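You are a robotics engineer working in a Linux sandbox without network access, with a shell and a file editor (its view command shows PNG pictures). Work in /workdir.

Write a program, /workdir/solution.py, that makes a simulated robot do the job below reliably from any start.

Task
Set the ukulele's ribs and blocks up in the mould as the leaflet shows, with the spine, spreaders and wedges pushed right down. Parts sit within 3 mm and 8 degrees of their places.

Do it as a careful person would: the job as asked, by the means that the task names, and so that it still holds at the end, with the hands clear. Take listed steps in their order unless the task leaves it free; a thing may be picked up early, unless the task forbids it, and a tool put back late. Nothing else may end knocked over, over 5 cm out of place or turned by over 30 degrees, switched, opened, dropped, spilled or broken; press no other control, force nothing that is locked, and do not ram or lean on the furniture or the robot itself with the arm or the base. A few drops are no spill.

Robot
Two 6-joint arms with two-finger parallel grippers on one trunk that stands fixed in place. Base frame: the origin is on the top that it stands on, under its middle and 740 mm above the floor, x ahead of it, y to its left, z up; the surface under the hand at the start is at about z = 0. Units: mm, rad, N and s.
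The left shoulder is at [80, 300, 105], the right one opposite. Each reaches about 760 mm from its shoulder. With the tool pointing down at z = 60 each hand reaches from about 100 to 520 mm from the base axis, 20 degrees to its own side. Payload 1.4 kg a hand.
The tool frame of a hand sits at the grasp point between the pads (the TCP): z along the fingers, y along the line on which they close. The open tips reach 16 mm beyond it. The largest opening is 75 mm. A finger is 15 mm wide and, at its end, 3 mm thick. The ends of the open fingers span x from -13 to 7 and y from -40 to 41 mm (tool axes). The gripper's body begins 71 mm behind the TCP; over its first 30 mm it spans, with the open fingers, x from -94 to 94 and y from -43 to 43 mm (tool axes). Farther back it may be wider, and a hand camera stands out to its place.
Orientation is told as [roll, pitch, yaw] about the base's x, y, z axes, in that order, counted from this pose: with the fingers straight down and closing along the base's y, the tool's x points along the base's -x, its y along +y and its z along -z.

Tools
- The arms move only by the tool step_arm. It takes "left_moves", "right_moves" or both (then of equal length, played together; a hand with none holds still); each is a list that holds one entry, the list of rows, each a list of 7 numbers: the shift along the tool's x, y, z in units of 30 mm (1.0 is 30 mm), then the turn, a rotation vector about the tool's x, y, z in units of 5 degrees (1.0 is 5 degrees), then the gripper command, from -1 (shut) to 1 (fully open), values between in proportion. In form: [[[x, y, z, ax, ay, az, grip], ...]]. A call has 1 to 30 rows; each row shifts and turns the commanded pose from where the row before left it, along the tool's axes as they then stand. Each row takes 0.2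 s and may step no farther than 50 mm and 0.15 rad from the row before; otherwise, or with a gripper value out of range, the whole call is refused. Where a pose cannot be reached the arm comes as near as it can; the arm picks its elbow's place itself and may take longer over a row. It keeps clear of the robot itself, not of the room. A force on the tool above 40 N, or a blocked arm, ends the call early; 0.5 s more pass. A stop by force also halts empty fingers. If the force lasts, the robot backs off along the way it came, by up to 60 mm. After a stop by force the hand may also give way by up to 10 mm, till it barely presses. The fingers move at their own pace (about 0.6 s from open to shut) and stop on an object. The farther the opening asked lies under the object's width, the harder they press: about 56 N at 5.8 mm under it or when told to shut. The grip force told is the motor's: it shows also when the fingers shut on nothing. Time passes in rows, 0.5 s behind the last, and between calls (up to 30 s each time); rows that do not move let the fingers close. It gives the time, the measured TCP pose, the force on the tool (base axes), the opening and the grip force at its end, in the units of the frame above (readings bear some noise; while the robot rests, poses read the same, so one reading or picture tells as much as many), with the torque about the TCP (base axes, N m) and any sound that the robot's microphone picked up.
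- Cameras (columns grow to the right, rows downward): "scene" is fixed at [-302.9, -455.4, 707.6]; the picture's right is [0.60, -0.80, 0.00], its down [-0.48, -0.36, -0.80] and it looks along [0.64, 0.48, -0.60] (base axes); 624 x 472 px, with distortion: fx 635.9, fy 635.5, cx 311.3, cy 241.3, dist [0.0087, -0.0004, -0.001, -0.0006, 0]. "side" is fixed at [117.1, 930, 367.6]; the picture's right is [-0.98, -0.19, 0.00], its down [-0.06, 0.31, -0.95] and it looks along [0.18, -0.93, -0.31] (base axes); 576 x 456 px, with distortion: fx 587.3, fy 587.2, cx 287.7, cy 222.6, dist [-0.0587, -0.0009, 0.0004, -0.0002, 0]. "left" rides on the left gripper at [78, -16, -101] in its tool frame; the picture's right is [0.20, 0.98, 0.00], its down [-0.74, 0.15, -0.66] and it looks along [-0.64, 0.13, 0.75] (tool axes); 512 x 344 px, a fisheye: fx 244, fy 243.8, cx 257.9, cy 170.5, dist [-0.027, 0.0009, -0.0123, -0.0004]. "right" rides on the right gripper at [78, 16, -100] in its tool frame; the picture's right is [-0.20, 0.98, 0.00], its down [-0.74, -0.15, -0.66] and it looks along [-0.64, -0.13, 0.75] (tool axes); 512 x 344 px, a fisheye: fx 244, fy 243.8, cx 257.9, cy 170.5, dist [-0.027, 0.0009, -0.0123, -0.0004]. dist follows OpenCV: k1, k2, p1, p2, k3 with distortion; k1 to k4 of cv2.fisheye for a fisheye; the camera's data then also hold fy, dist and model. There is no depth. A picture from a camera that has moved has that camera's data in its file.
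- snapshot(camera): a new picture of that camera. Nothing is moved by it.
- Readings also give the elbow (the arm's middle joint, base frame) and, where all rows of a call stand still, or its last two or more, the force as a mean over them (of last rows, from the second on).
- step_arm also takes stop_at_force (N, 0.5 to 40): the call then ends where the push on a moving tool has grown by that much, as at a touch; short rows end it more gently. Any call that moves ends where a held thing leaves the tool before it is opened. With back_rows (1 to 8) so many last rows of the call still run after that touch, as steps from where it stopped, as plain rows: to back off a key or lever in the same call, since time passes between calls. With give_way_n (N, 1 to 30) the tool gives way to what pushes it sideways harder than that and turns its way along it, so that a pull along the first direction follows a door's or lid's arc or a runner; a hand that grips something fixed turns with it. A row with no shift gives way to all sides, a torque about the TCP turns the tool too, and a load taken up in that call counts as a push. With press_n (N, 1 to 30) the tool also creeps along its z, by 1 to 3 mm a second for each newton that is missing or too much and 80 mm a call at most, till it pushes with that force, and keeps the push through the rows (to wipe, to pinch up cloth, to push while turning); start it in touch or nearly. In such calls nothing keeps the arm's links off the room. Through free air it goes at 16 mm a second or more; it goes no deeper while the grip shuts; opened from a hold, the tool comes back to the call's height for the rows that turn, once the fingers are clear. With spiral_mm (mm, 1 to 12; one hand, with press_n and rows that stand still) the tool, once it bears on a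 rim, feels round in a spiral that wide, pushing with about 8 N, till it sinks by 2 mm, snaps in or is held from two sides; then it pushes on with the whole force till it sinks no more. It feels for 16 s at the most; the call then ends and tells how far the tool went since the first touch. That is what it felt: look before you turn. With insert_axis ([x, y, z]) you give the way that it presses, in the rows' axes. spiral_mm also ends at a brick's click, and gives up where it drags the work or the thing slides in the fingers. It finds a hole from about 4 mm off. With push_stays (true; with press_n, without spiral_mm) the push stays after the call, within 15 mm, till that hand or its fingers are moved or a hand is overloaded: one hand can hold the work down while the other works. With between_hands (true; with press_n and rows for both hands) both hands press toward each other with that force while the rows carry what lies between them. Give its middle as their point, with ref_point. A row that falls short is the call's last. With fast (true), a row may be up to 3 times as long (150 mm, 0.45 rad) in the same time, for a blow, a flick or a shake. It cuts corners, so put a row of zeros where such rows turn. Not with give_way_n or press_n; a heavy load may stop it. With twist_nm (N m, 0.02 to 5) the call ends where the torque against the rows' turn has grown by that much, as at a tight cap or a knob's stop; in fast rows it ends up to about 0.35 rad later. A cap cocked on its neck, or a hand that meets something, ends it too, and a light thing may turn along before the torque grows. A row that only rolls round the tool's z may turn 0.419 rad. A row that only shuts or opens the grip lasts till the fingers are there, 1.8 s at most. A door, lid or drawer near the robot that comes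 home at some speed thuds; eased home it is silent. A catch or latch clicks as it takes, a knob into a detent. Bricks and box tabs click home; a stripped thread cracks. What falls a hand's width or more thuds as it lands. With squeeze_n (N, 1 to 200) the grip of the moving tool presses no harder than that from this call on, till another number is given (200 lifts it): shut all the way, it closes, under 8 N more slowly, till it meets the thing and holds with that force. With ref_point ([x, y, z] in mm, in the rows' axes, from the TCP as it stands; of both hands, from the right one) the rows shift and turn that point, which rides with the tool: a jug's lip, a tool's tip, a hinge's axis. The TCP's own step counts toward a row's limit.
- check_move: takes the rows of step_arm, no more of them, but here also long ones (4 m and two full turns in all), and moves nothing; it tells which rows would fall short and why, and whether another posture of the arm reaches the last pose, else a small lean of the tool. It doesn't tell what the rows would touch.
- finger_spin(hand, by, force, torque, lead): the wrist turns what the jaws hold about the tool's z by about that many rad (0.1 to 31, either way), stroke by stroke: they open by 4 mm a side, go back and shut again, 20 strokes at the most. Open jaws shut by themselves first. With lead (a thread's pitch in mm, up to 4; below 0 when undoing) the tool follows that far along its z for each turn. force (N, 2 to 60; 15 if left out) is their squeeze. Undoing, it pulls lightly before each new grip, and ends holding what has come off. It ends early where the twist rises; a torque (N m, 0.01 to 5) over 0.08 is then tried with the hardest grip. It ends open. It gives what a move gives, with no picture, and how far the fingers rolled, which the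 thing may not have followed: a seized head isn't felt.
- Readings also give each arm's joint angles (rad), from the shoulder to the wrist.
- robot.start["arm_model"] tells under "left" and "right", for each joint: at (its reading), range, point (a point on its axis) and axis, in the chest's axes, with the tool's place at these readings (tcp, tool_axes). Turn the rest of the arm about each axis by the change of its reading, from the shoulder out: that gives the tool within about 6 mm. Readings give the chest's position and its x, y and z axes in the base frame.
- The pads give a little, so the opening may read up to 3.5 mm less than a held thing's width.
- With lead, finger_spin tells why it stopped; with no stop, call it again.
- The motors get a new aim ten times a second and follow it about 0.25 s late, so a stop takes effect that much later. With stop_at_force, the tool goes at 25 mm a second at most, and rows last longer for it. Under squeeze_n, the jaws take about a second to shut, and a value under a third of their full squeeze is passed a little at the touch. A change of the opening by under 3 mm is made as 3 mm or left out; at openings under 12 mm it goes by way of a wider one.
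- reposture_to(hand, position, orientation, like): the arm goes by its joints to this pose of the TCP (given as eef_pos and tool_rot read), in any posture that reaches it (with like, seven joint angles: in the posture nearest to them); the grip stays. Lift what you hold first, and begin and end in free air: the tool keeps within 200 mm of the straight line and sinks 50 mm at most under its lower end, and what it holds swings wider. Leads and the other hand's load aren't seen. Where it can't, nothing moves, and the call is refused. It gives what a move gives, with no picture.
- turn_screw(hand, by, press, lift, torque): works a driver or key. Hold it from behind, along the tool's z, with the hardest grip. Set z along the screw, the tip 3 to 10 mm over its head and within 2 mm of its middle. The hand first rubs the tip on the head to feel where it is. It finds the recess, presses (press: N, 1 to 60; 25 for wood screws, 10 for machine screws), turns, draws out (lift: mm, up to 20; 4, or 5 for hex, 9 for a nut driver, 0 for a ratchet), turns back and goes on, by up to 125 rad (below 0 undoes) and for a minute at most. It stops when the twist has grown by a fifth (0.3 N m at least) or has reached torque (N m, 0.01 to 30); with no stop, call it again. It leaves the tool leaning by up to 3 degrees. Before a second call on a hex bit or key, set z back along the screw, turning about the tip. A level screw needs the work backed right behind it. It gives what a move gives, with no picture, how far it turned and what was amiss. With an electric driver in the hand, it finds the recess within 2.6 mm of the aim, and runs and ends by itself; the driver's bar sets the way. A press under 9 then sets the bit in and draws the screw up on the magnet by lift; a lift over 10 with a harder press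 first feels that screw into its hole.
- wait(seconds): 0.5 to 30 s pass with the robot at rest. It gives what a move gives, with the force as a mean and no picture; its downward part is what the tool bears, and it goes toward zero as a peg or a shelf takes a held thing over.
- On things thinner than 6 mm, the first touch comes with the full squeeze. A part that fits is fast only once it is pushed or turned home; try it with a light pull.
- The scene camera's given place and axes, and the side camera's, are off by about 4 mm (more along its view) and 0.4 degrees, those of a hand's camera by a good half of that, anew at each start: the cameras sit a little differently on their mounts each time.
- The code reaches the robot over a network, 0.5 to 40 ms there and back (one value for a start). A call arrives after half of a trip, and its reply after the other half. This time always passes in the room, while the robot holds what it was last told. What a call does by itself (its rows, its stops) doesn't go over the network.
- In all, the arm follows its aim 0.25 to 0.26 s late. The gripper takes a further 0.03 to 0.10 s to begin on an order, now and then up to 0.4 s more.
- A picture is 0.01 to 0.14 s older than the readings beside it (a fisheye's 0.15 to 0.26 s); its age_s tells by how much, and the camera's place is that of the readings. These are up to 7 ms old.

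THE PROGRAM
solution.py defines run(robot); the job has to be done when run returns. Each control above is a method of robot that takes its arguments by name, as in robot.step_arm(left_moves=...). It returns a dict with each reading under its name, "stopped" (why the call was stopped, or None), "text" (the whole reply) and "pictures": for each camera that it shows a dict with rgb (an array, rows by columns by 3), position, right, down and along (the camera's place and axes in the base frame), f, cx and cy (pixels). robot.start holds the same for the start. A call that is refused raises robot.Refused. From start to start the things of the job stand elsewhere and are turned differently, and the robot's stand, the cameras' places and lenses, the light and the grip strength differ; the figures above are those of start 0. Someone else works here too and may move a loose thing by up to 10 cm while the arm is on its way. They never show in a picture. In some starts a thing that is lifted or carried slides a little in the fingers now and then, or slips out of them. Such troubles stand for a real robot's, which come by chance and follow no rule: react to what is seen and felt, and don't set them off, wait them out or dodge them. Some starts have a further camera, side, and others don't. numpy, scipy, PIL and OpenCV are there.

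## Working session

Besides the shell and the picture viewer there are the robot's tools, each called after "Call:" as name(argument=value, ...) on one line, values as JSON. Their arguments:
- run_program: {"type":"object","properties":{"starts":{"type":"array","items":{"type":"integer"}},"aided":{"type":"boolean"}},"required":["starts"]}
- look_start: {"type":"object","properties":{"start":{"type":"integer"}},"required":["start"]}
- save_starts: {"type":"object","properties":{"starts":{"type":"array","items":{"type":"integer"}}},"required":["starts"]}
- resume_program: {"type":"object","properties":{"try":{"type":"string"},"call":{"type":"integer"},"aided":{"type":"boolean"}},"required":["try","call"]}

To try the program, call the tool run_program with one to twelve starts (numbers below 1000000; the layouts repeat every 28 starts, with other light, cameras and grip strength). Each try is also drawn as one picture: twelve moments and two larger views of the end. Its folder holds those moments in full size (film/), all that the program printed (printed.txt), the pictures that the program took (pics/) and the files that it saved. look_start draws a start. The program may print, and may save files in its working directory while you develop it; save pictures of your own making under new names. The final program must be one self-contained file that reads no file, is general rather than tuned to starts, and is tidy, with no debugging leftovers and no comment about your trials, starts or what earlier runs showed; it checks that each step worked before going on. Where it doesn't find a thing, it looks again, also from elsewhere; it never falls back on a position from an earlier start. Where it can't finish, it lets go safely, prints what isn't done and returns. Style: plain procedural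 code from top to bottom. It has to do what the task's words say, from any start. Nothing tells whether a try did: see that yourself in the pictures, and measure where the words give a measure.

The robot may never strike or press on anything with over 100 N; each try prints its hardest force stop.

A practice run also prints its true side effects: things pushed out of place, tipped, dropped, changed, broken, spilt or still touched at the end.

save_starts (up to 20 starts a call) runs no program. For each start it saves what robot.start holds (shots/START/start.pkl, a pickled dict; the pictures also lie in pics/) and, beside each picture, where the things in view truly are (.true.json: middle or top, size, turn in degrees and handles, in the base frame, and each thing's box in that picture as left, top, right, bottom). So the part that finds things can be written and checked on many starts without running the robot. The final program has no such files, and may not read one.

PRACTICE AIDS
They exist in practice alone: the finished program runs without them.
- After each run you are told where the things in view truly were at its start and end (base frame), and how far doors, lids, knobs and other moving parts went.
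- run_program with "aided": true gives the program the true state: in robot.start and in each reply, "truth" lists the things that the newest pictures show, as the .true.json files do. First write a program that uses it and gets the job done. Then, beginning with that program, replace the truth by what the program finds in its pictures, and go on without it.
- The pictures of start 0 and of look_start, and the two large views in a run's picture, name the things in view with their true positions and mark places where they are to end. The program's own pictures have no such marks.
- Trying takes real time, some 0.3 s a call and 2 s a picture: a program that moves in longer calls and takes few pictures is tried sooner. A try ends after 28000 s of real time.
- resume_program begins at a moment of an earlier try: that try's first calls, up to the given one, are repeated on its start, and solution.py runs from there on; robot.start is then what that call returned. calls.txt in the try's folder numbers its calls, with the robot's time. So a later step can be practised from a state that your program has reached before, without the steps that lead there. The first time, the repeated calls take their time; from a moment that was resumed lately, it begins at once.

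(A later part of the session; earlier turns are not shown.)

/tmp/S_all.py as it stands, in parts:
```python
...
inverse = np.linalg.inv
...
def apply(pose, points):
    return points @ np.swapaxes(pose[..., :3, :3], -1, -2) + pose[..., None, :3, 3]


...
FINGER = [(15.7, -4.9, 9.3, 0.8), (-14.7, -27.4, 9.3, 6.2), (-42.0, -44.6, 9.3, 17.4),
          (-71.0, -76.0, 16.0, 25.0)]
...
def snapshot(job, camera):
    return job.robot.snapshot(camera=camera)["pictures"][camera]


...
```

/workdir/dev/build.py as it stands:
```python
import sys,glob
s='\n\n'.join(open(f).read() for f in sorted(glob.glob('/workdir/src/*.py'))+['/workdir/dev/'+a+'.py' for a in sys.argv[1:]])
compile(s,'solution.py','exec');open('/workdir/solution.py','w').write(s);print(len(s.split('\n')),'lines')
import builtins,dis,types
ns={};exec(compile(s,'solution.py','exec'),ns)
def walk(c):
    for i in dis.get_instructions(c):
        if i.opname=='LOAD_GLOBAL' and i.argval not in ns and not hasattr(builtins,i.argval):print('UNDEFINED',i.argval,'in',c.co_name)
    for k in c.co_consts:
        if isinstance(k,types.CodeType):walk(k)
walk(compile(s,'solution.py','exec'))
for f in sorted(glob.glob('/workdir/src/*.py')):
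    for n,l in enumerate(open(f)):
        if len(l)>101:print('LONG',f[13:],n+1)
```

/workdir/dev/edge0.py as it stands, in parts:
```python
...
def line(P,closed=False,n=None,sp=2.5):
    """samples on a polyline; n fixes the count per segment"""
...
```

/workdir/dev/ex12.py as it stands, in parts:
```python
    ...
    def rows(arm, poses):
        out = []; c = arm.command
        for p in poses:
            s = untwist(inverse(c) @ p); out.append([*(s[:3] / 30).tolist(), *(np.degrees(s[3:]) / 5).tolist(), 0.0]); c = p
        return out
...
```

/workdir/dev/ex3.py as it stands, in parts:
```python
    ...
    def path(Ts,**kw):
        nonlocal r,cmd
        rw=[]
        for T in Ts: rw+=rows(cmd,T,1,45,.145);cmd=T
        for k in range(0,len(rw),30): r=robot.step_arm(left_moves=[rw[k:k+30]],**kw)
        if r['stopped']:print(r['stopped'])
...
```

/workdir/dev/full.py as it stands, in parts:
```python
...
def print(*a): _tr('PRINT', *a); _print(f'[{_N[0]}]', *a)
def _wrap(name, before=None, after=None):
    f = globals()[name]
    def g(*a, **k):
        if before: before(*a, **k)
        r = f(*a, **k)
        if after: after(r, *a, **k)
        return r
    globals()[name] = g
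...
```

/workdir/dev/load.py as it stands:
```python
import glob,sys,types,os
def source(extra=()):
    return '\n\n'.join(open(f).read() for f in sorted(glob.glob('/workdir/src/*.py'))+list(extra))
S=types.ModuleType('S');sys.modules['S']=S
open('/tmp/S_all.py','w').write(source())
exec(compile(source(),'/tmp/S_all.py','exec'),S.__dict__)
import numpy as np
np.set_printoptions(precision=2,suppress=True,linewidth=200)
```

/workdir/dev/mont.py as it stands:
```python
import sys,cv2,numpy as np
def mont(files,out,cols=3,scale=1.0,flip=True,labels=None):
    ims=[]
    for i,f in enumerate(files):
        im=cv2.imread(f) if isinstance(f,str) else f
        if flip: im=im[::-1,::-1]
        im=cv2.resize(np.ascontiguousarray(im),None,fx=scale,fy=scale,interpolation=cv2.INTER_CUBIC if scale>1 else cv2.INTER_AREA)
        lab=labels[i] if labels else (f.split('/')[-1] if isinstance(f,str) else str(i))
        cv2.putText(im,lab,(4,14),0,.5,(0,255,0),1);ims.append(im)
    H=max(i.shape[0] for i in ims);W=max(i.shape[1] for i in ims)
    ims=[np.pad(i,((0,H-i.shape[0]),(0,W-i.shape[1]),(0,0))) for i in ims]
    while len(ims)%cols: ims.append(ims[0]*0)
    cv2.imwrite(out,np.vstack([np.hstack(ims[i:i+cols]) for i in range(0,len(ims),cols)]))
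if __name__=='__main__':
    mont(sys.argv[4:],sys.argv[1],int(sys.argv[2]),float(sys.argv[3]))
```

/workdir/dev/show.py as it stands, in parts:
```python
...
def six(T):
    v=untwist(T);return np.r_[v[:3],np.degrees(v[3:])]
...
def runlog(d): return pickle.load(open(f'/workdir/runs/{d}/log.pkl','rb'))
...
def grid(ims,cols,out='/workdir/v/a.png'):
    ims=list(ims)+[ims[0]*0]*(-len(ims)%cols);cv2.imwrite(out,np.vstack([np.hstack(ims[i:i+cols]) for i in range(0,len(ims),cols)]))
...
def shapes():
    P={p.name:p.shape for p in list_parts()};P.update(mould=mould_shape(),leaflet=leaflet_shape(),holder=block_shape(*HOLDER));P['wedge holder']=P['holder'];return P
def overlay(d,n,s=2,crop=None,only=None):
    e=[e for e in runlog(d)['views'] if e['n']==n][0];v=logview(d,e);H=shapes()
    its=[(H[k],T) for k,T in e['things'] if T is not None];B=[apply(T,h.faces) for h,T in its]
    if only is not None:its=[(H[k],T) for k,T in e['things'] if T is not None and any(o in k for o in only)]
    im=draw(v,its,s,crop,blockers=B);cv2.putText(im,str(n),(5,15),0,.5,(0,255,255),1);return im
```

```bash
cd /workdir; cut -c1-150 runs/046_start111/trace.txt; echo; cut -c1-150 runs/047_start129/trace.txt
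```

```text
[83] == checkpoint t 202.2 right rib
[83] PLAN right rib right cost 2.1 tilt 0 tcp [ -6.5 -12.5  56.8] open 23 w 2.6 src [  -1. -190.   -0.] tgt [  0. -50.  14.   0.]
[97]    watch   1.7 -141.5  29.2  -0.2  -0.3   1.4 q0.73/503 op1.4 [ 0 -1 -3] ih 
[97] TAKEN right rib off plan  -1.0  -0.2   0.3   0.1  -0.2   2.7 op 1.4
[99]    watch  -1.1   2.7  67.5   0.2  -0.4  -0.3 q0.78/566 op1.4 [-5 -3 -3] ih 
[99]   gate rise 54.8 aside [ 2.2 -4. ]
[101]    watch   5.5  -0.7  66.4  -3.9  -2.5   0.1 q0.78/578 op1.4 [-5 -3 -3] ih 
[103]    watch   0.8  -3.7  63.1  -4.4  -1.5   0.7 q0.78/591 op1.4 [4 3 0] ih 
[105]    watch   3.1  -2.5  65.9  -3.7  -1.9  -0.2 q0.79/583 op1.4 [ 0  0 -3] ih 
[107]    watch   3.0  -4.0  66.5  -4.1  -2.0  -0.1 q0.78/588 op1.4 [6 2 2] ih 
[109]    watch   1.9  -4.8  53.7  -4.4  -1.6   0.6 q0.77/597 op1.4 [5 2 3] ih 
[109]   -> passed
[109]   gate rise 35.6 aside [ 2.2 -2.2]
[111]    watch   1.9  -0.6  46.6  -4.1  -2.0  -0.3 q0.76/564 op1.4 [5 2 2] ih 
[113]    watch   1.7  -1.8  47.0  -4.0  -2.1   0.3 q0.76/567 op1.4 [5 3 2] ih 
[115]    watch   0.5  -3.5  40.7  -3.2  -2.0   0.7 q0.75/569 op1.4 [4 0 7] ih  -0.1   1.0   1.2   1.0  -0.2   0.5
[120]    watch   0.0   0.3  35.4  -1.1  -0.2   0.0 q0.72/574 op1.4 [ 3  1 16] ih   1.0  -0.6  -2.3  -1.2   0.2  -0.2
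[120]   -> FAILED
[121]   gate rise 35.6 aside [ 2.2 -1. ]
[123]    watch   0.6  -2.4  46.8  -4.0  -1.9  -0.3 q0.75/572 op1.4 [5 1 1] ih 
[125]    watch   1.7  -3.2  47.2  -4.2  -2.1   0.4 q0.75/571 op1.4 [-4 -3 -3] ih 
[127]    watch   2.6   0.2  45.6  -4.0  -1.9  -0.1 q0.74/566 op1.4 [-5 -4 -3] ih 
[129]    watch   1.9   0.5  45.7  -3.9  -1.8   0.3 q0.74/575 op1.4 [6 2 2] ih 
[131]    watch   2.8   0.0  38.8  -3.9  -2.3  -0.2 q0.73/556 op1.4 [5 2 2] ih 
[136]    watch  -0.4   1.5  35.2   0.1  -0.3   0.0 q0.74/566 op1.4 [ 3  0 13] ih 
[136]   -> FAILED
[137]   gate rise 35.6 aside [ 2.2 -3.4]
[139]    watch   4.5  -2.1  47.8  -3.7  -2.6  -0.7 q0.77/560 op1.4 [ 0 -1 -3] ih 
[141]    watch   0.3  -5.1  44.6  -4.3  -1.7   0.4 q0.74/590 op1.4 [-1 -1  2] ih 
[143]    watch   0.3  -3.0  44.3  -4.0  -1.5   0.2 q0.75/578 op1.4 [-5 -2 -2] ih 
[145]    watch   3.3  -2.6  46.5  -3.9  -2.1   0.0 q0.75/563 op1.4 [ 0  0 -3] ih 
[147]    watch   2.9  -3.2  38.4  -4.0  -2.3   0.1 q0.76/550 op1.4 [7 2 2] ih 
[152]    watch   0.3   2.4  23.8   0.5   0.6   0.6 q0.72/526 op1.4 [2 0 3] ih 
[152]   -> passed
[156]    watch  -0.3  -0.5   0.5  -0.4   0.1   0.1 q0.73/448 op1.4 [5 5 0] ih  -1.1  -1.0   0.4  -0.2   0.1  -0.3
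[159] LETGO q0.65/67  -0.3 -50.6  14.9  -0.5  -0.5  -0.2
[159]   check right rib q0.65/67  -0.3  -0.6   0.5  -0.5  -0.5  -0.2
[159] SEATED right rib  -0.3  -0.6   0.0   0.0   0.0  -0.2 t 287.9

[346] == checkpoint t 542.0 medium spreader
[349] PLAN medium spreader left cost 2.3 tilt 8 tcp [-31.3   0.   36.2] open 36 w 16.0 src [-151.  268.  -16.] tgt [ 68.   0.  14. -90.]
[361]    watch -219.8 264.6  29.0  -0.5   0.1  74.4 q0.76/288 op15.4 [ 1 -1 -3] ih 
[361] TAKEN medium spreader off plan  -0.4   0.5   1.7  -0.1   0.0   0.8 op 15.4
[363]    watch  -0.9  -3.6  59.7   0.2   0.8  -1.0 q0.68/1206 op15.4 [-5  2 -3] ih 
[363]   gate rise 54.8 aside [0. 0.]
[365]    watch   1.3  -0.7  56.8  -0.3  -0.1  -0.1 q0.68/1191 op15.4 [ 5 -2  2] ih 
[367]    watch  -0.6   0.4  57.4  -0.1   0.2   0.3 q0.69/1194 op15.4 [ 0  0 -3] ih 
[369]    watch  -0.9  -0.1  44.9  -0.0   0.2  -0.1 q0.69/1167 op15.4 [ 6 -2  2] ih 
[369]   -> passed
[369]   gate rise 37.3 aside [0. 1.]
[371]    watch   0.2   0.4  42.9   3.3   0.7   0.1 q0.68/1200 op15.4 [-2  2 -2] ih 
[373]    watch   1.2   1.5  36.0   3.7  -0.5  -0.1 q0.61/1183 op15.4 [ 7 -3  1] ih 
[377]    watch  -4.8  -1.3  21.8   0.4   1.5  -1.0 q0.66/1054 op15.4 [ 6 -4  1] ih 
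[377]   -> passed
[377]   gate rise 17.3 aside [1.8 0. ]
[379]    watch   2.6  -0.2  21.9  -0.1  -6.8  -0.2 q0.70/995 op15.4 [ 5 -2  0] ih 
[381]    watch   3.8   0.1  14.1   0.1  -6.7  -0.2 q0.70/913 op15.4 [1 0 2] ih 
[385]    watch  -1.2   0.2   3.7   0.6   1.0  -0.1 q0.67/864 op15.4 [-3  2 -1] ih 
[385]   -> passed
[389]    watch  -0.4   0.5   0.6   0.4   0.2   0.2 q0.69/821 op15.4 [ 0  0 -3] ih 
[392] LETGO q0.79/72  68.0   0.3  14.4  -0.1   0.3 -90.3
[392]   check medium spreader q0.79/72  -0.5   0.3   0.0   0.2   0.3  -0.3
[392] SEATED medium spreader  -0.5   0.3   0.0   0.0   0.0  -0.3 t 607.5
```

```bash
cd /workdir; sed -n 1,80p dev/show.py; ls runs/045_start108/pics | head -20; grep -n "SPINE\b\|GROOVE\|SPINE_MIDDLE" src/20_shapes.py | head -20
```

```text
import load
from S import *
from mont import mont
import pickle,json,glob
def rgb(view):
    return np.clip(view.colours[...,:3]@np.linalg.inv(CHANNELS[:3]).T,0,255).astype(np.uint8)
def draw(view,items,s=2,crop=None,blockers=None,flip=True,mask=False):
    """items: (shape,pose)"""
    im=rgb(view)[...,::-1].copy()
    if mask: im[view.usable==0]=im[view.usable==0]//2+np.array([60,0,60],np.uint8)
    im=cv2.resize(im,None,fx=s,fy=s,interpolation=cv2.INTER_CUBIC)
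    B=[apply(T,h.faces) for h,T in items] if blockers is None else blockers
    for h,T in items:
        i=visible_edges(view,h,T,B)
        for u in np.round((project(view,apply(T,h.points[i]))+.5)*s-.5).astype(int): cv2.circle(im,(int(u[0]),int(u[1])),1 if s>2 else 0,(255,255,0),-1)
    if flip and view.lens['model']=='fisheye': im=im[::-1,::-1]
    if crop: im=im[int(crop[1]*s):int(crop[3]*s),int(crop[0]*s):int(crop[2]*s)]
    return np.ascontiguousarray(im)
def start(s): return pickle.load(open(f'/workdir/shots/{s}/start.pkl','rb'))
def truth(s):
    seen={}
    for f in sorted(glob.glob(f'/workdir/shots/{s%28}/pics/*.true.json')):
        for t in json.load(open(f))['things']: seen[(t['name'],tuple(t['centre']))]=t
    return list(seen.values())
def mouldxy(s):
    w=np.array([t['centre'] for t in truth(s) if 'wedge' in t['name']]).mean(0)
    return np.array([w[0]-65,w[1],0])
def six(T):
    v=untwist(T);return np.r_[v[:3],np.degrees(v[3:])]
import os
def runlog(d): return pickle.load(open(f'/workdir/runs/{d}/log.pkl','rb'))
def logview(d,e,mask=True):
    f=picfiles(d)[e['n']]
    v=new_view(dict(e['lens'],rgb=cv2.imread(f)[...,::-1]),e['pose'])
    if mask:mask_gripper(v,e['mount'],e['opening'])
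    v.fixed=e['fixed'];v.n=e['n'];v.tool=e['tool'];return v
@functools.lru_cache(None)
def picfiles(d):
    calls=[l.split() for l in open(f'/workdir/runs/{d}/calls.txt')];n=[int(c[0]) for c in calls if 'snapshot' in c[3]]
    F=sorted((f for f in glob.glob(f'/workdir/runs/{d}/pics/*.png') if int(os.path.basename(f).split('_')[0])>0),key=lambda f:int(os.path.basename(f).split('_')[0]))
    return dict(zip(n[::-1],F[::-1]))
def surveyviews(d):
    L={e['n']:e for e in runlog(d)['views']};V=[]
    for n,T,f in pickle.load(open(f'/workdir/runs/{d}/views.pkl','rb')):v=logview(d,L[n]);v.pose=T;v.fixed=f;V.append(v)
    return V,dict(L[n]['things'])
def truepose(s,key):
    t=[t for t in truth(s) if key in t['name']][0];c=np.array(t['centre'])-mouldxy(s);return shift(c[0],c[1])@spin(Z,np.radians(t['yaw']))
def grid(ims,cols,out='/workdir/v/a.png'):
    ims=list(ims)+[ims[0]*0]*(-len(ims)%cols);cv2.imwrite(out,np.vstack([np.hstack(ims[i:i+cols]) for i in range(0,len(ims),cols)]))
@functools.lru_cache(None)
def shapes():
    P={p.name:p.shape for p in list_parts()};P.update(mould=mould_shape(),leaflet=leaflet_shape(),holder=block_shape(*HOLDER));P['wedge holder']=P['holder'];return P
def overlay(d,n,s=2,crop=None,only=None):
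    e=[e for e in runlog(d)['views'] if e['n']==n][0];v=logview(d,e);H=shapes()
    its=[(H[k],T) for k,T in e['things'] if T is not None];B=[apply(T,h.faces) for h,T in its]
    if only is not None:its=[(H[k],T) for k,T in e['things'] if T is not None and any(o in k for o in only)]
    im=draw(v,its,s,crop,blockers=B);cv2.putText(im,str(n),(5,15),0,.5,(0,255,255),1);return im
222_left.json
222_left.png
226_right.json
226_right.png
228_right.json
228_right.png
230_right.json
230_right.png
234_right.json
234_right.png
236_right.json
236_right.png
240_right.json
240_right.png
242_right.json
242_right.png
244_right.json
244_right.png
246_right.json
246_right.png
5:MOULD_TOP, MOULD_FLOOR, GROOVE_FLOOR = 50.0, 14.4, 9.6
11:GROOVE = [(115.0, 96.9, 19.4), (96.9, 85.5, 7.5), (85.5, -86.5, 9.4), (-86.5, -98.7, 7.5),
14:SPINE = (170.6, 18.0, 39.6)
15:SPINE_NOTCHES, SPINE_MIDDLE = (-59.0, 23.0, 69.0), -0.5
131:    groove = np.array([(x, width) for *ends, width in GROOVE for x in ends])
188:    half, height, floor = SPINE[X] / 2, SPINE[Z], SPINE_NOTCH_FLOOR
195:    return slab_shape(profile, SPINE[Y], boxes, [circle(46.0, 0, height, 5.0)])
```

```bash
cd /workdir/dev; cat > /tmp/p.py <<'EOF'
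from show import *
grid([overlay('045_start108',n,2,(100,40,420,330)) for n in (215,217,224,339)],2)
for m in runlog('045_start108')['moves']:
    if 213<m['n']<226 or 335<m['n']<345: print(m['n'],np.round(m['q'],2),np.round((m['cmd']-m['q'])*1000),m['F'],m['M'],six(m['tool']).round(1)[:3])
EOF
PYTHONPATH=.:$PYTHONPATH python3 /tmp/p.py
```

```text
214 [ 1.03  0.43  1.63  0.82 -0.01 -2.03] [ -7. -41. -16. -33. -18. -33.] [0.0, 1.2, -2.5] [-0.1, 0.05, -0.15] [-30.3  -2.9  49.3]
216 [ 1.03  0.43  1.64  0.78  0.01 -2.03] [ -6.  24.  34. -22.  23. -33.] [-0.6, 1.3, 5.3] [0.02, 0.48, -0.04] [-26.1   1.2  49.1]
218 [ 1.04  0.44  1.64  0.78 -0.02 -2.03] [ 11.  37.  46.  46.  -9. -32.] [1.9, 2.2, 10.0] [0.04, 0.7, -0.07] [-28.3   3.5  47.7]
220 [ 1.04  0.4   1.67  0.82  0.02 -2.03] [  6. -11.  34.  69.  22. -25.] [4.1, 4.2, 3.6] [0.12, 0.44, -0.13] [-31.4 -12.7  51. ]
221 [ 1.04  0.42  1.65  0.83 -0.01 -2.03] [ 15.  36.  13.  85. -38.   0.] [0.8, -2.3, 3.7] [0.05, 0.36, -0.09] [-33.5  -6.9  48.5]
222 [ 1.04  0.42  1.67  0.79 -0.01 -2.01] [ 12.  43.  61. 101.   9.  -5.] [3.4, 5.6, 11.7] [-0.15, 0.91, -0.22] [-33.3  -3.4  46.8]
223 [ 1.06  0.55  1.44  1.08  0.05 -1.98] [22. 57. 15. 63.  1. 16.] [0.1, -4.9, 5.8] [0.26, 0.58, 0.09] [-35.3 -10.6  47.1]
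225 [ 1.06  0.55  1.42  1.12  0.06 -1.98] [ 12. -35. -12.  26.   3.  -2.] [0.0, -0.4, -1.6] [0.11, -0.11, 0.03] [-37.2 -17.5  49.8]
336 [0.89 0.55 1.43 0.82 0.08 0.97] [ 10.  10.  21. -24.  22.  12.] [0.0, -0.5, 2.1] [0.01, 0.11, 0.05] [-20.5  -2.   47.5]
338 [0.89 0.55 1.46 0.79 0.07 0.95] [  8.  17.  19. -27. -21. -10.] [0.9, 0.0, 1.6] [-0.1, 0.04, -0.09] [-21.4  -2.6  40.8]
340 [0.89 0.53 1.49 0.77 0.08 0.97] [  2. -37.  20.  42.   5.   5.] [5.1, 6.1, 0.7] [0.01, 0.09, 0.04] [-23.   -3.4  38.4]
341 [0.9  0.54 1.47 0.79 0.08 0.97] [  7.  24.  13. 150.  14.  17.] [1.3, 0.3, 0.5] [0.15, -0.01, 0.21] [-24.9  -4.5  37.8]
342 [0.89 0.53 1.48 0.79 0.08 0.97] [ -6. -37.  42. 107.  11.  15.] [4.8, 8.7, -0.1] [0.03, 0.0, 0.25] [-24.6  -4.7  38. ]
343 [0.94 0.69 1.22 1.03 0.17 0.99] [  9.  34.  13. 110.   3.  18.] [0.8, -2.2, 1.8] [0.15, 0.03, 0.26] [-24.1  -0.5  36.5]
```

View /workdir/v/a.png

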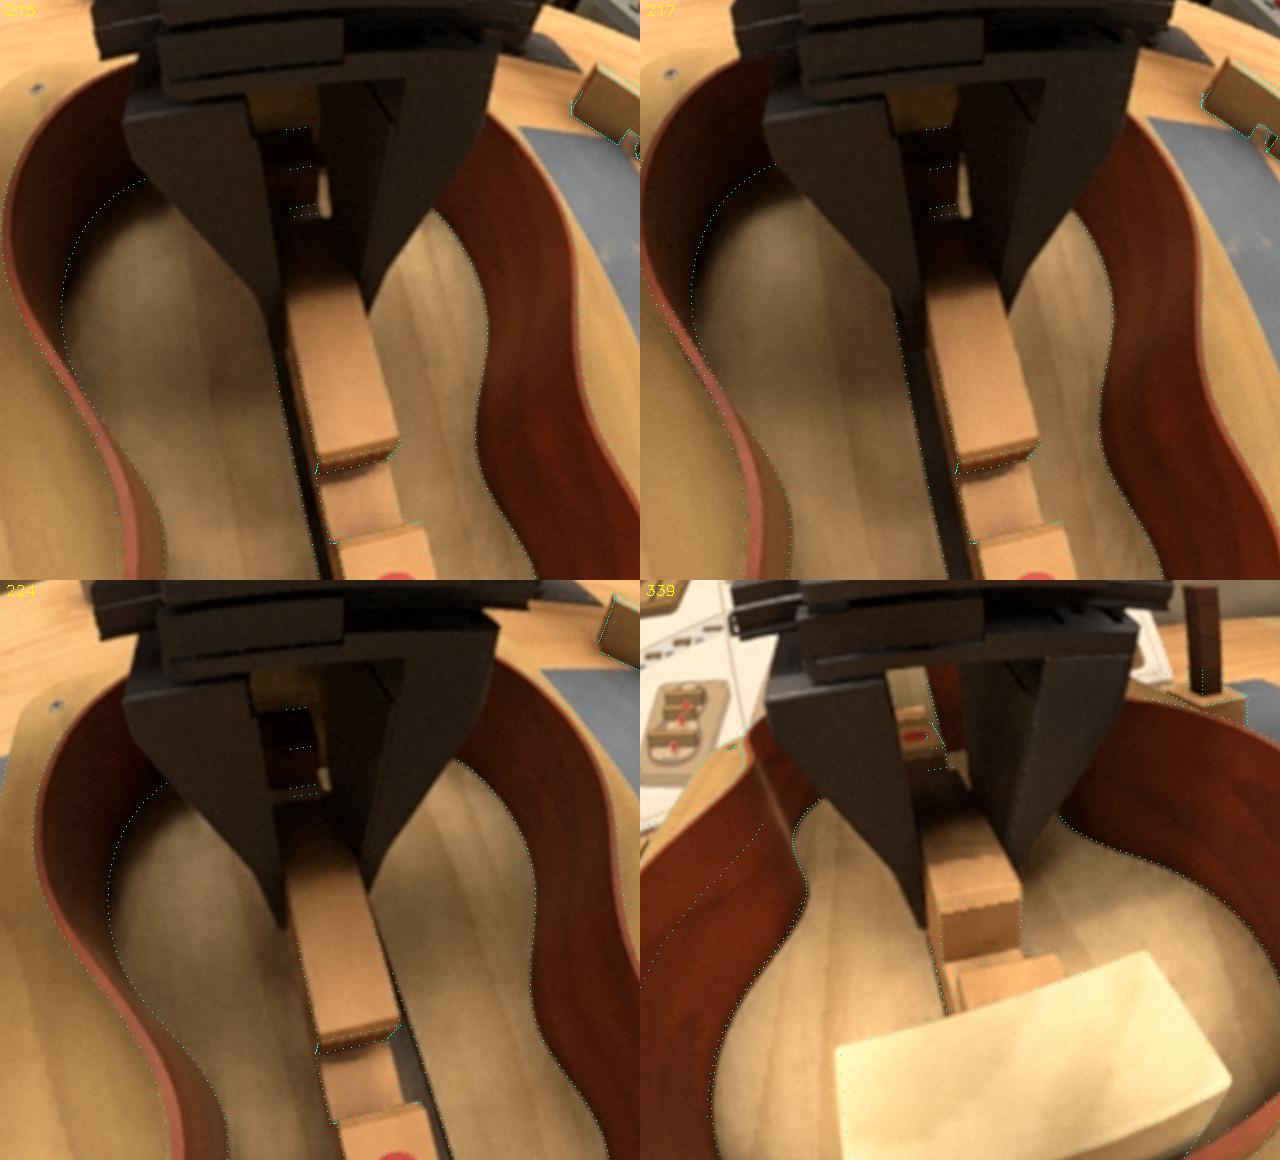

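```bash
cd /workdir; cat > dev/probe.py <<'EOF'
_pg = pass_gate
_CNT = [0]
def pass_gate(*a):
    r = _pg(*a); _CNT[0] += 1
    if _CNT[0] == 1: raise SystemError
    return r
def _shots(r, job, arm, touching=False):
    if touching:
        for c in job.fixed_cameras: snapshot(job, c)
_wrap('watch', after=_shots)
EOF
python3 dev/build.py tail full probe
```

```text
2188 lines
```

Call:
resume_program(try="044_start108", call=191, aided=true)

```text
start 108: the program ran to its end; ended at 397 s after 39 calls; force stops 0; side effects: uk spine is still touched; uk tail is still touched; picture: runs/048_start108/film.png
truly, at the start (base frame, mm): bent mahogany rib middle [360.0, -110.0, 28.0], turned -90.0 degrees; bent mahogany rib middle [360.0, 250.0, 28.0], turned 90.0 degrees; wide neck block middle [217.0, -97.0, 36.0], turned -124.0 degrees; narrow tail block middle [89.0, 156.0, 36.0], turned 156.0 degrees; notched spine middle [384.0, -217.0, 20.0], turned 160.0 degrees; long spreader middle [422.0, 359.0, 24.0], turned 30.0 degrees; short spreader middle [187.0, -200.0, 24.0], turned -93.0 degrees; medium spreader middle [198.0, 366.0, 24.0], turned 52.0 degrees; walnut wedge middle [425.0, -82.0, 48.0], turned 0.0 degrees; walnut wedge middle [425.0, 222.0, 48.0], turned 0.0 degrees; brass saddle middle [328.0, 406.0, 7.0], turned -90.0 degrees; brass thumb nut middle [278.0, 408.0, 5.0], turned -90.0 degrees; brass saddle middle [328.0, 454.0, 7.0], turned -90.0 degrees; black tailpiece middle [380.0, 490.0, 6.0], turned 0.0 degrees; silver bridge bar middle [437.0, 490.0, 6.0], turned 0.0 degrees; brass thumb nut middle [278.0, 457.0, 5.0], turned -90.0 degrees
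truly, at the end (base frame, mm): bent mahogany rib middle [359.0, 30.0, 43.0], turned -90.0 degrees; bent mahogany rib middle [359.0, 109.0, 43.0], turned 90.0 degrees; wide neck block middle [466.0, 70.0, 46.0], turned -90.0 degrees; narrow tail block middle [252.0, 70.0, 46.0], turned -91.0 degrees; notched spine middle [357.0, 58.0, 37.0], turned -2.0 degrees; long spreader middle [422.0, 359.0, 24.0], turned 30.0 degrees; short spreader middle [187.0, -200.0, 24.0], turned -93.0 degrees; medium spreader middle [198.0, 366.0, 24.0], turned 52.0 degrees; walnut wedge middle [425.0, -82.0, 48.0], turned 0.0 degrees; walnut wedge middle [425.0, 222.0, 48.0], turned 0.0 degrees; white spacer collar middle [227.0, 498.0, 4.0], turned -90.0 degrees; white spacer collar middle [227.0, 550.0, 4.0], turned -90.0 degrees; brass thumb nut middle [278.0, 457.0, 5.0], turned -90.0 degrees; brass thumb nut middle [278.0, 408.0, 5.0], turned -90.0 degrees; brass thumb nut middle [278.0, 506.0, 5.0], turned -90.0 degrees; brass thumb nut middle [278.0, 555.0, 5.0], turned -90.0 degrees
calls 230 cpu 2 t 397.2
```

```bash
cd /workdir; cut -c1-200 runs/048_start108/trace.txt | grep -v truth | tail -12; ls runs/048_start108/pics | grep png | tail -8; grep -n "def gripper_pieces" -A32 src/20_shapes.py; sed -n 1,24p src/20_shapes.py
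```

```text
[204]    watch  24.1 -286.0  30.2  -0.1   0.1 -19.4 q0.60/34 FREE op17.6 [ 0 -1 -4] ih 
[204] TAKEN spine off plan   0.8   0.0   0.7   0.2   0.2  -0.4 op 17.6
[207]    watch   0.4   1.2  77.4  -0.3  -0.0   0.8 q0.66/483 op17.6 [0 1 2] ih 
[207]   gate rise 4.8 aside [2.5 2.5]
[209]    watch   0.9  -2.8   6.6   8.3   0.1  -0.4 q0.61/368 op17.6 [3 6 0] ih 
[211]    watch   1.8  -1.1   7.2   9.0  -0.2  -0.5 q0.62/372 op17.6 [ 0  0 -3] ih 
[213]    watch  -0.1  -1.9   7.0   8.4   0.1  -0.3 q0.61/370 op17.6 [-2 -4 -2] ih 
[215]    watch   2.5   3.2   9.0   9.1  -0.4  -0.2 q0.62/403 op17.6 [-1 -3 -2] ih 
[217]    watch   4.9   7.2   8.2  10.1  -1.0  -0.1 q0.61/408 op17.6 [0 0 6] ih 
[221]    watch  10.5   2.7   7.4  10.2  -1.2  -1.0 q0.64/393 op17.6 [2 2 8] ih 
[228]    watch  -1.3 -12.2   6.3  -0.8   1.2  -2.1 q0.61/393 op17.6 [ 0 -5  6] ih 
[230]   -> FAILED
251_scene.png
252_side.png
254_right.png
255_scene.png
256_side.png
261_right.png
262_scene.png
263_side.png
234:def gripper_pieces(opening):
235-    """The corners of the convex pieces of a hand: fingers, body and camera."""
236-    pieces = []
237-    for side in (1, -1):
238-        sections = [[(x, side * (opening / 2 + y), z) for x in (far - min(thick, 5), near)
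239-                     for y in (0, max(thick, 3))] for z, far, near, thick in FINGER]
240-        pieces += [np.array(a + b) for a, b in zip(sections, sections[1:])]
241-    for low, high in (((-98, -58, -200), (15, 58, -68)), ((15, -45, -150), (102, 45, -74))):
242-        pieces.append(np.array(list(itertools.product(*zip(low, high))), float))
243-    return pieces
# ---------------------------------------------------------------------------------------------
# Shapes: each has points on its edges, flat faces that hide things, and points on its skin
# ---------------------------------------------------------------------------------------------

MOULD_TOP, MOULD_FLOOR, GROOVE_FLOOR = 50.0, 14.4, 9.6
MOULD_HALF = (145.0, 107.6)
MOULD_CORNER = 20.3
BEARINGS = [0, 8, 16, 24, 32, 42, 54, 66, 78, 90, 102, 114, 126, 138, 150, 160, 170, 180]
CAVITY = [118.7, 119.35, 119.3, 116.25, 109.25, 93.55, 69.45, 57.65, 56.1, 60.4, 71.25, 85.8,
          99.6, 112.0, 119.65, 121.05, 120.3, 118.85]
GROOVE = [(115.0, 96.9, 19.4), (96.9, 85.5, 7.5), (85.5, -86.5, 9.4), (-86.5, -98.7, 7.5),
          (-98.7, -115.3, 15.4)]
RIB_PLAY, RIB_THICKNESS, RIB_HEIGHT, RIB_MIDDLE = 0.4, 2.6, 54.8, 50.0
SPINE = (170.6, 18.0, 39.6)
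SPINE_NOTCHES, SPINE_MIDDLE = (-59.0, 23.0, 69.0), -0.5
SPINE_NOTCH_WIDTH, SPINE_NOTCH_FLOOR = 17.8, 21.6
SPREADER_THICKNESS, SPREADER_HEIGHT = 16.0, 46.3
SPREADER_NOTCH = (20.0, 17.5)
SPREADER_BEVEL = (2.0, 4.0)
BLOCK_HEIGHT = 71.4
WEDGE = (12.0, 14.0, 87.0)
WEDGE_POINT = (8.0, 25.0)
HOLDER = (32.0, 32.0, 35.2)
HOLDER_FLOOR = 3.5
```

View /workdir/runs/048_start108/film.png

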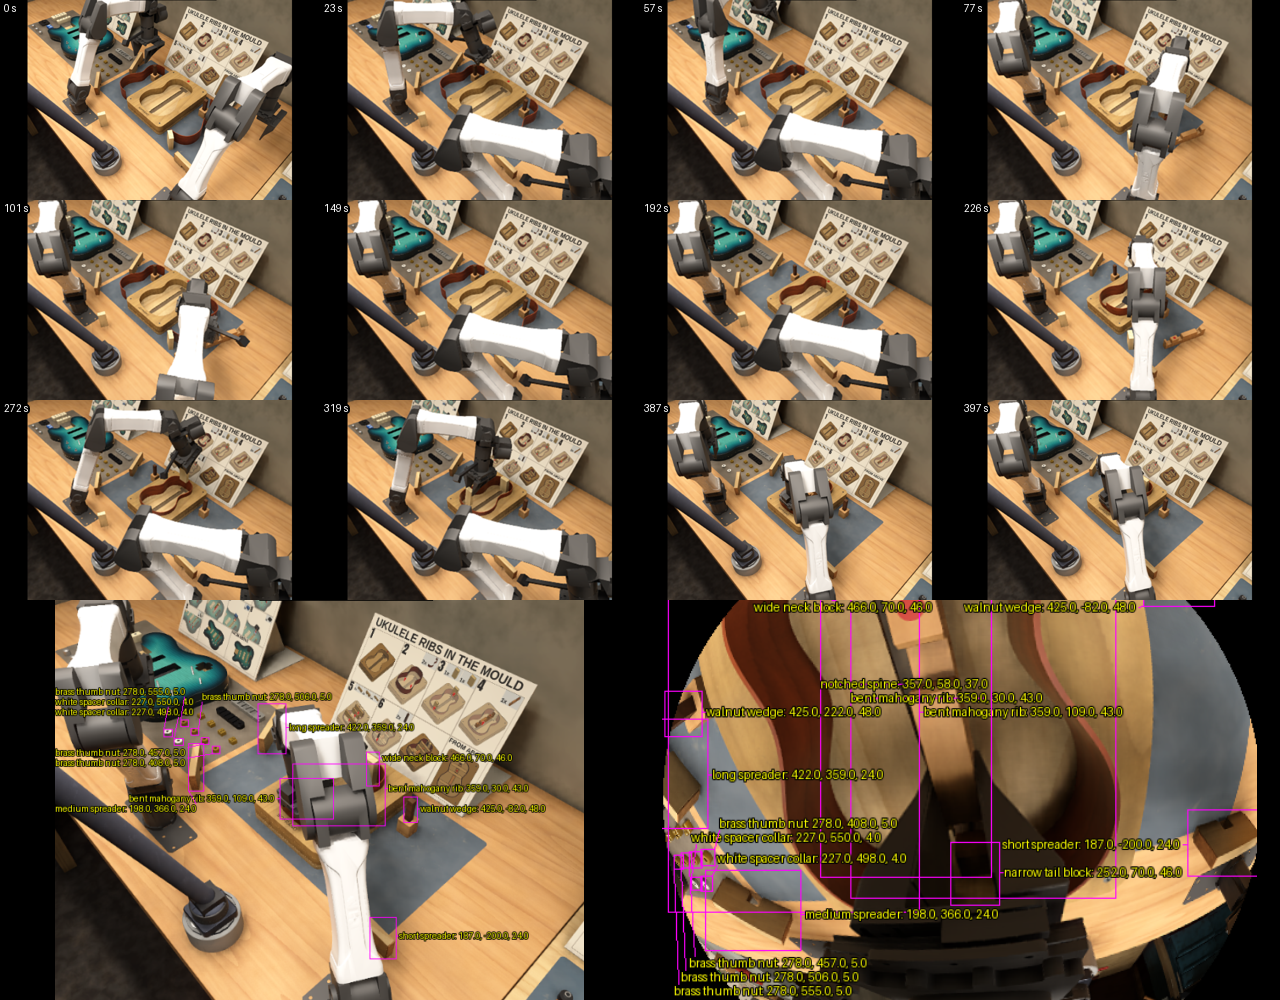

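```bash
cd /workdir/dev; grep -n "FINGER = " -A4 ../src/20_shapes.py; cat > /tmp/p.py <<'EOF'
from show import *
ims=[]
for n in (252,263):
    im=cv2.imread(f'/workdir/runs/048_start108/pics/{n}_side.png')
    ims.append(cv2.resize(im[60:330,130:400],None,fx=2.4,fy=2.4,interpolation=cv2.INTER_CUBIC))
grid(ims,2)
e=runlog('048_start108')['views'][-1]
T=e['tool'];print(T.round(2))
H=shapes()
P=dict(e['things'])['tail block'];top=apply(P,H['tail block'].points);top=top[top[:,2]>80]
loc=apply(inverse(T),top);print(loc.min(0),loc.max(0))
for e in runlog('048_start108')['views'][-4:]:
    loc=apply(inverse(e['tool']),top);print(e['n'],loc.min(0).round(),loc.max(0).round())
EOF
PYTHONPATH=.:$PYTHONPATH python3 /tmp/p.py
```

```text
28:FINGER = [(15.7, -4.9, 9.3, 0.8), (-14.7, -27.4, 9.3, 6.2), (-42.0, -44.6, 9.3, 17.4),
29-          (-71.0, -76.0, 16.0, 25.0)]
30-FINGERTIP = 16.0
31-WIDEST = 75.0
32-
[[  0.99  -0.03   0.12 -33.27]
 [ -0.03  -1.    -0.02 -10.77]
 [  0.12   0.02  -0.99  49.16]
 [  0.     0.     0.     1.  ]]
[-77.48 -23.36 -42.03] [-60.79   7.05 -38.52]
215 [-79. -22. -44.] [-63.   8. -36.]
217 [-80. -19. -47.] [-64.  11. -39.]
221 [-86. -22. -49.] [-69.   7. -40.]
228 [-77. -23. -42.] [-61.   7. -39.]
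```

View /workdir/v/a.png

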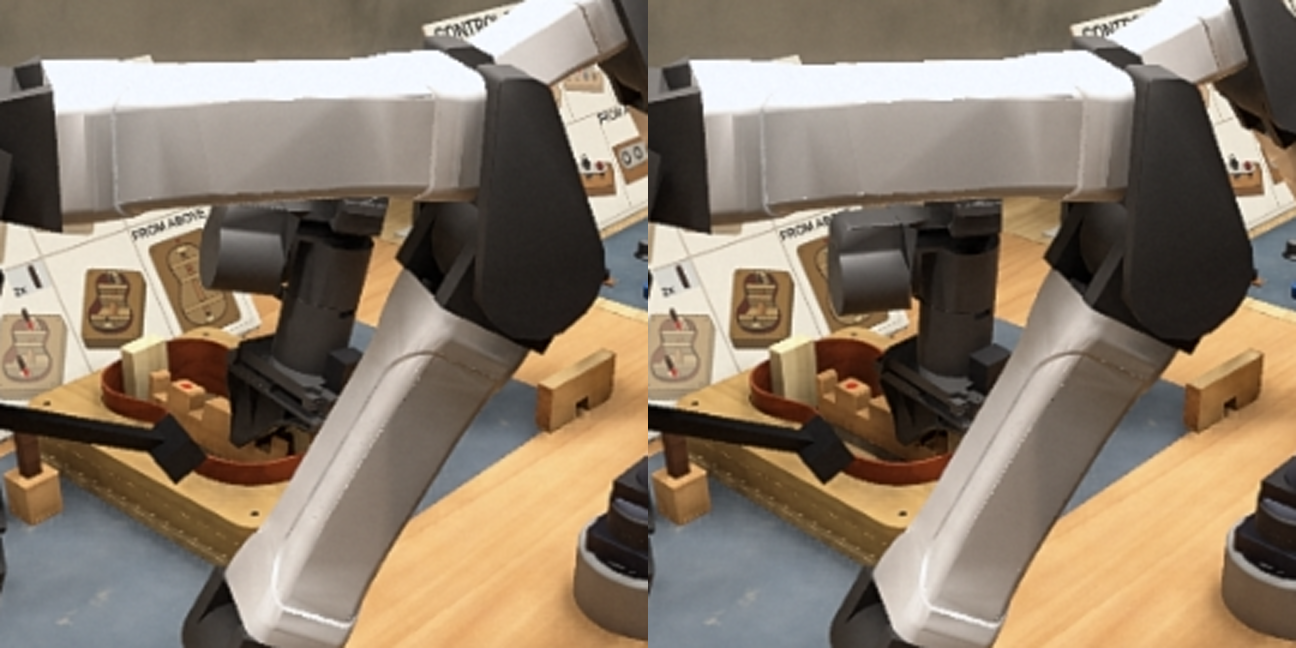

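```bash
cd /workdir/dev; cat > /tmp/p.py <<'EOF'
from show import *
H=shapes();rows=[];meta=[]
for d in sorted(glob.glob('/workdir/runs/0[34][3-9]_*')):
    d=os.path.basename(d)
    if int(d[:3])<35 or not os.path.exists(f'/workdir/runs/{d}/log.pkl'):continue
    L=runlog(d);F={m['n']:m for m in L['moves']}
    for e in L['views']:
        if not e['fixed'] or e['tool'][2,3]>130:continue
        for k,T in e['things']:
            if T is None or k==e['held'] or k=='leaflet':continue
            p=apply(inverse(e['tool'])@T,H[k].skin)
            p=p[(p[:,2]>-90)&(p[:,2]<16)&(p[:,0]>-120)&(p[:,0]<40)&(np.abs(p[:,1])<e['opening']/2+45)]
            if len(p):
                meta.append((d,e['n'],k,e['held'],e['opening']))
                rows.append(np.column_stack([p,np.abs(p[:,1])-e['opening']/2,np.full(len(p),len(meta)-1)]).astype(np.float32))
R=np.vstack(rows);pickle.dump((R,meta),open('/tmp/R.pkl','wb'));print(R.shape)
ims=[]
for lo,hi in ((-40,-6),(-6,-1),(-1,4),(4,10),(10,16),(16,24)):
    im=np.full((106*4,160*4,3),255,np.uint8);r=R[(R[:,3]>=lo)&(R[:,3]<hi)]
    f=lambda x,z:(int((x+120)*4),int((z+90)*4))
    im[((r[:,2]+90)*4).astype(int).clip(0,423),((r[:,0]+120)*4).astype(int).clip(0,639)]=0
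    cv2.polylines(im,[np.array([f(a[1],a[0]) for a in FINGER]+[f(a[2],a[0]) for a in FINGER[::-1]])],True,(0,160,0),1)
    cv2.line(im,f(-5,16),f(-94,-71),(0,0,255),1);cv2.putText(im,f'y {lo}..{hi}',(5,20),0,.6,(255,0,0),1);ims.append(im)
grid(ims,2)
EOF
PYTHONPATH=.:$PYTHONPATH python3 /tmp/p.py
```

```text
(1405145, 5)
```

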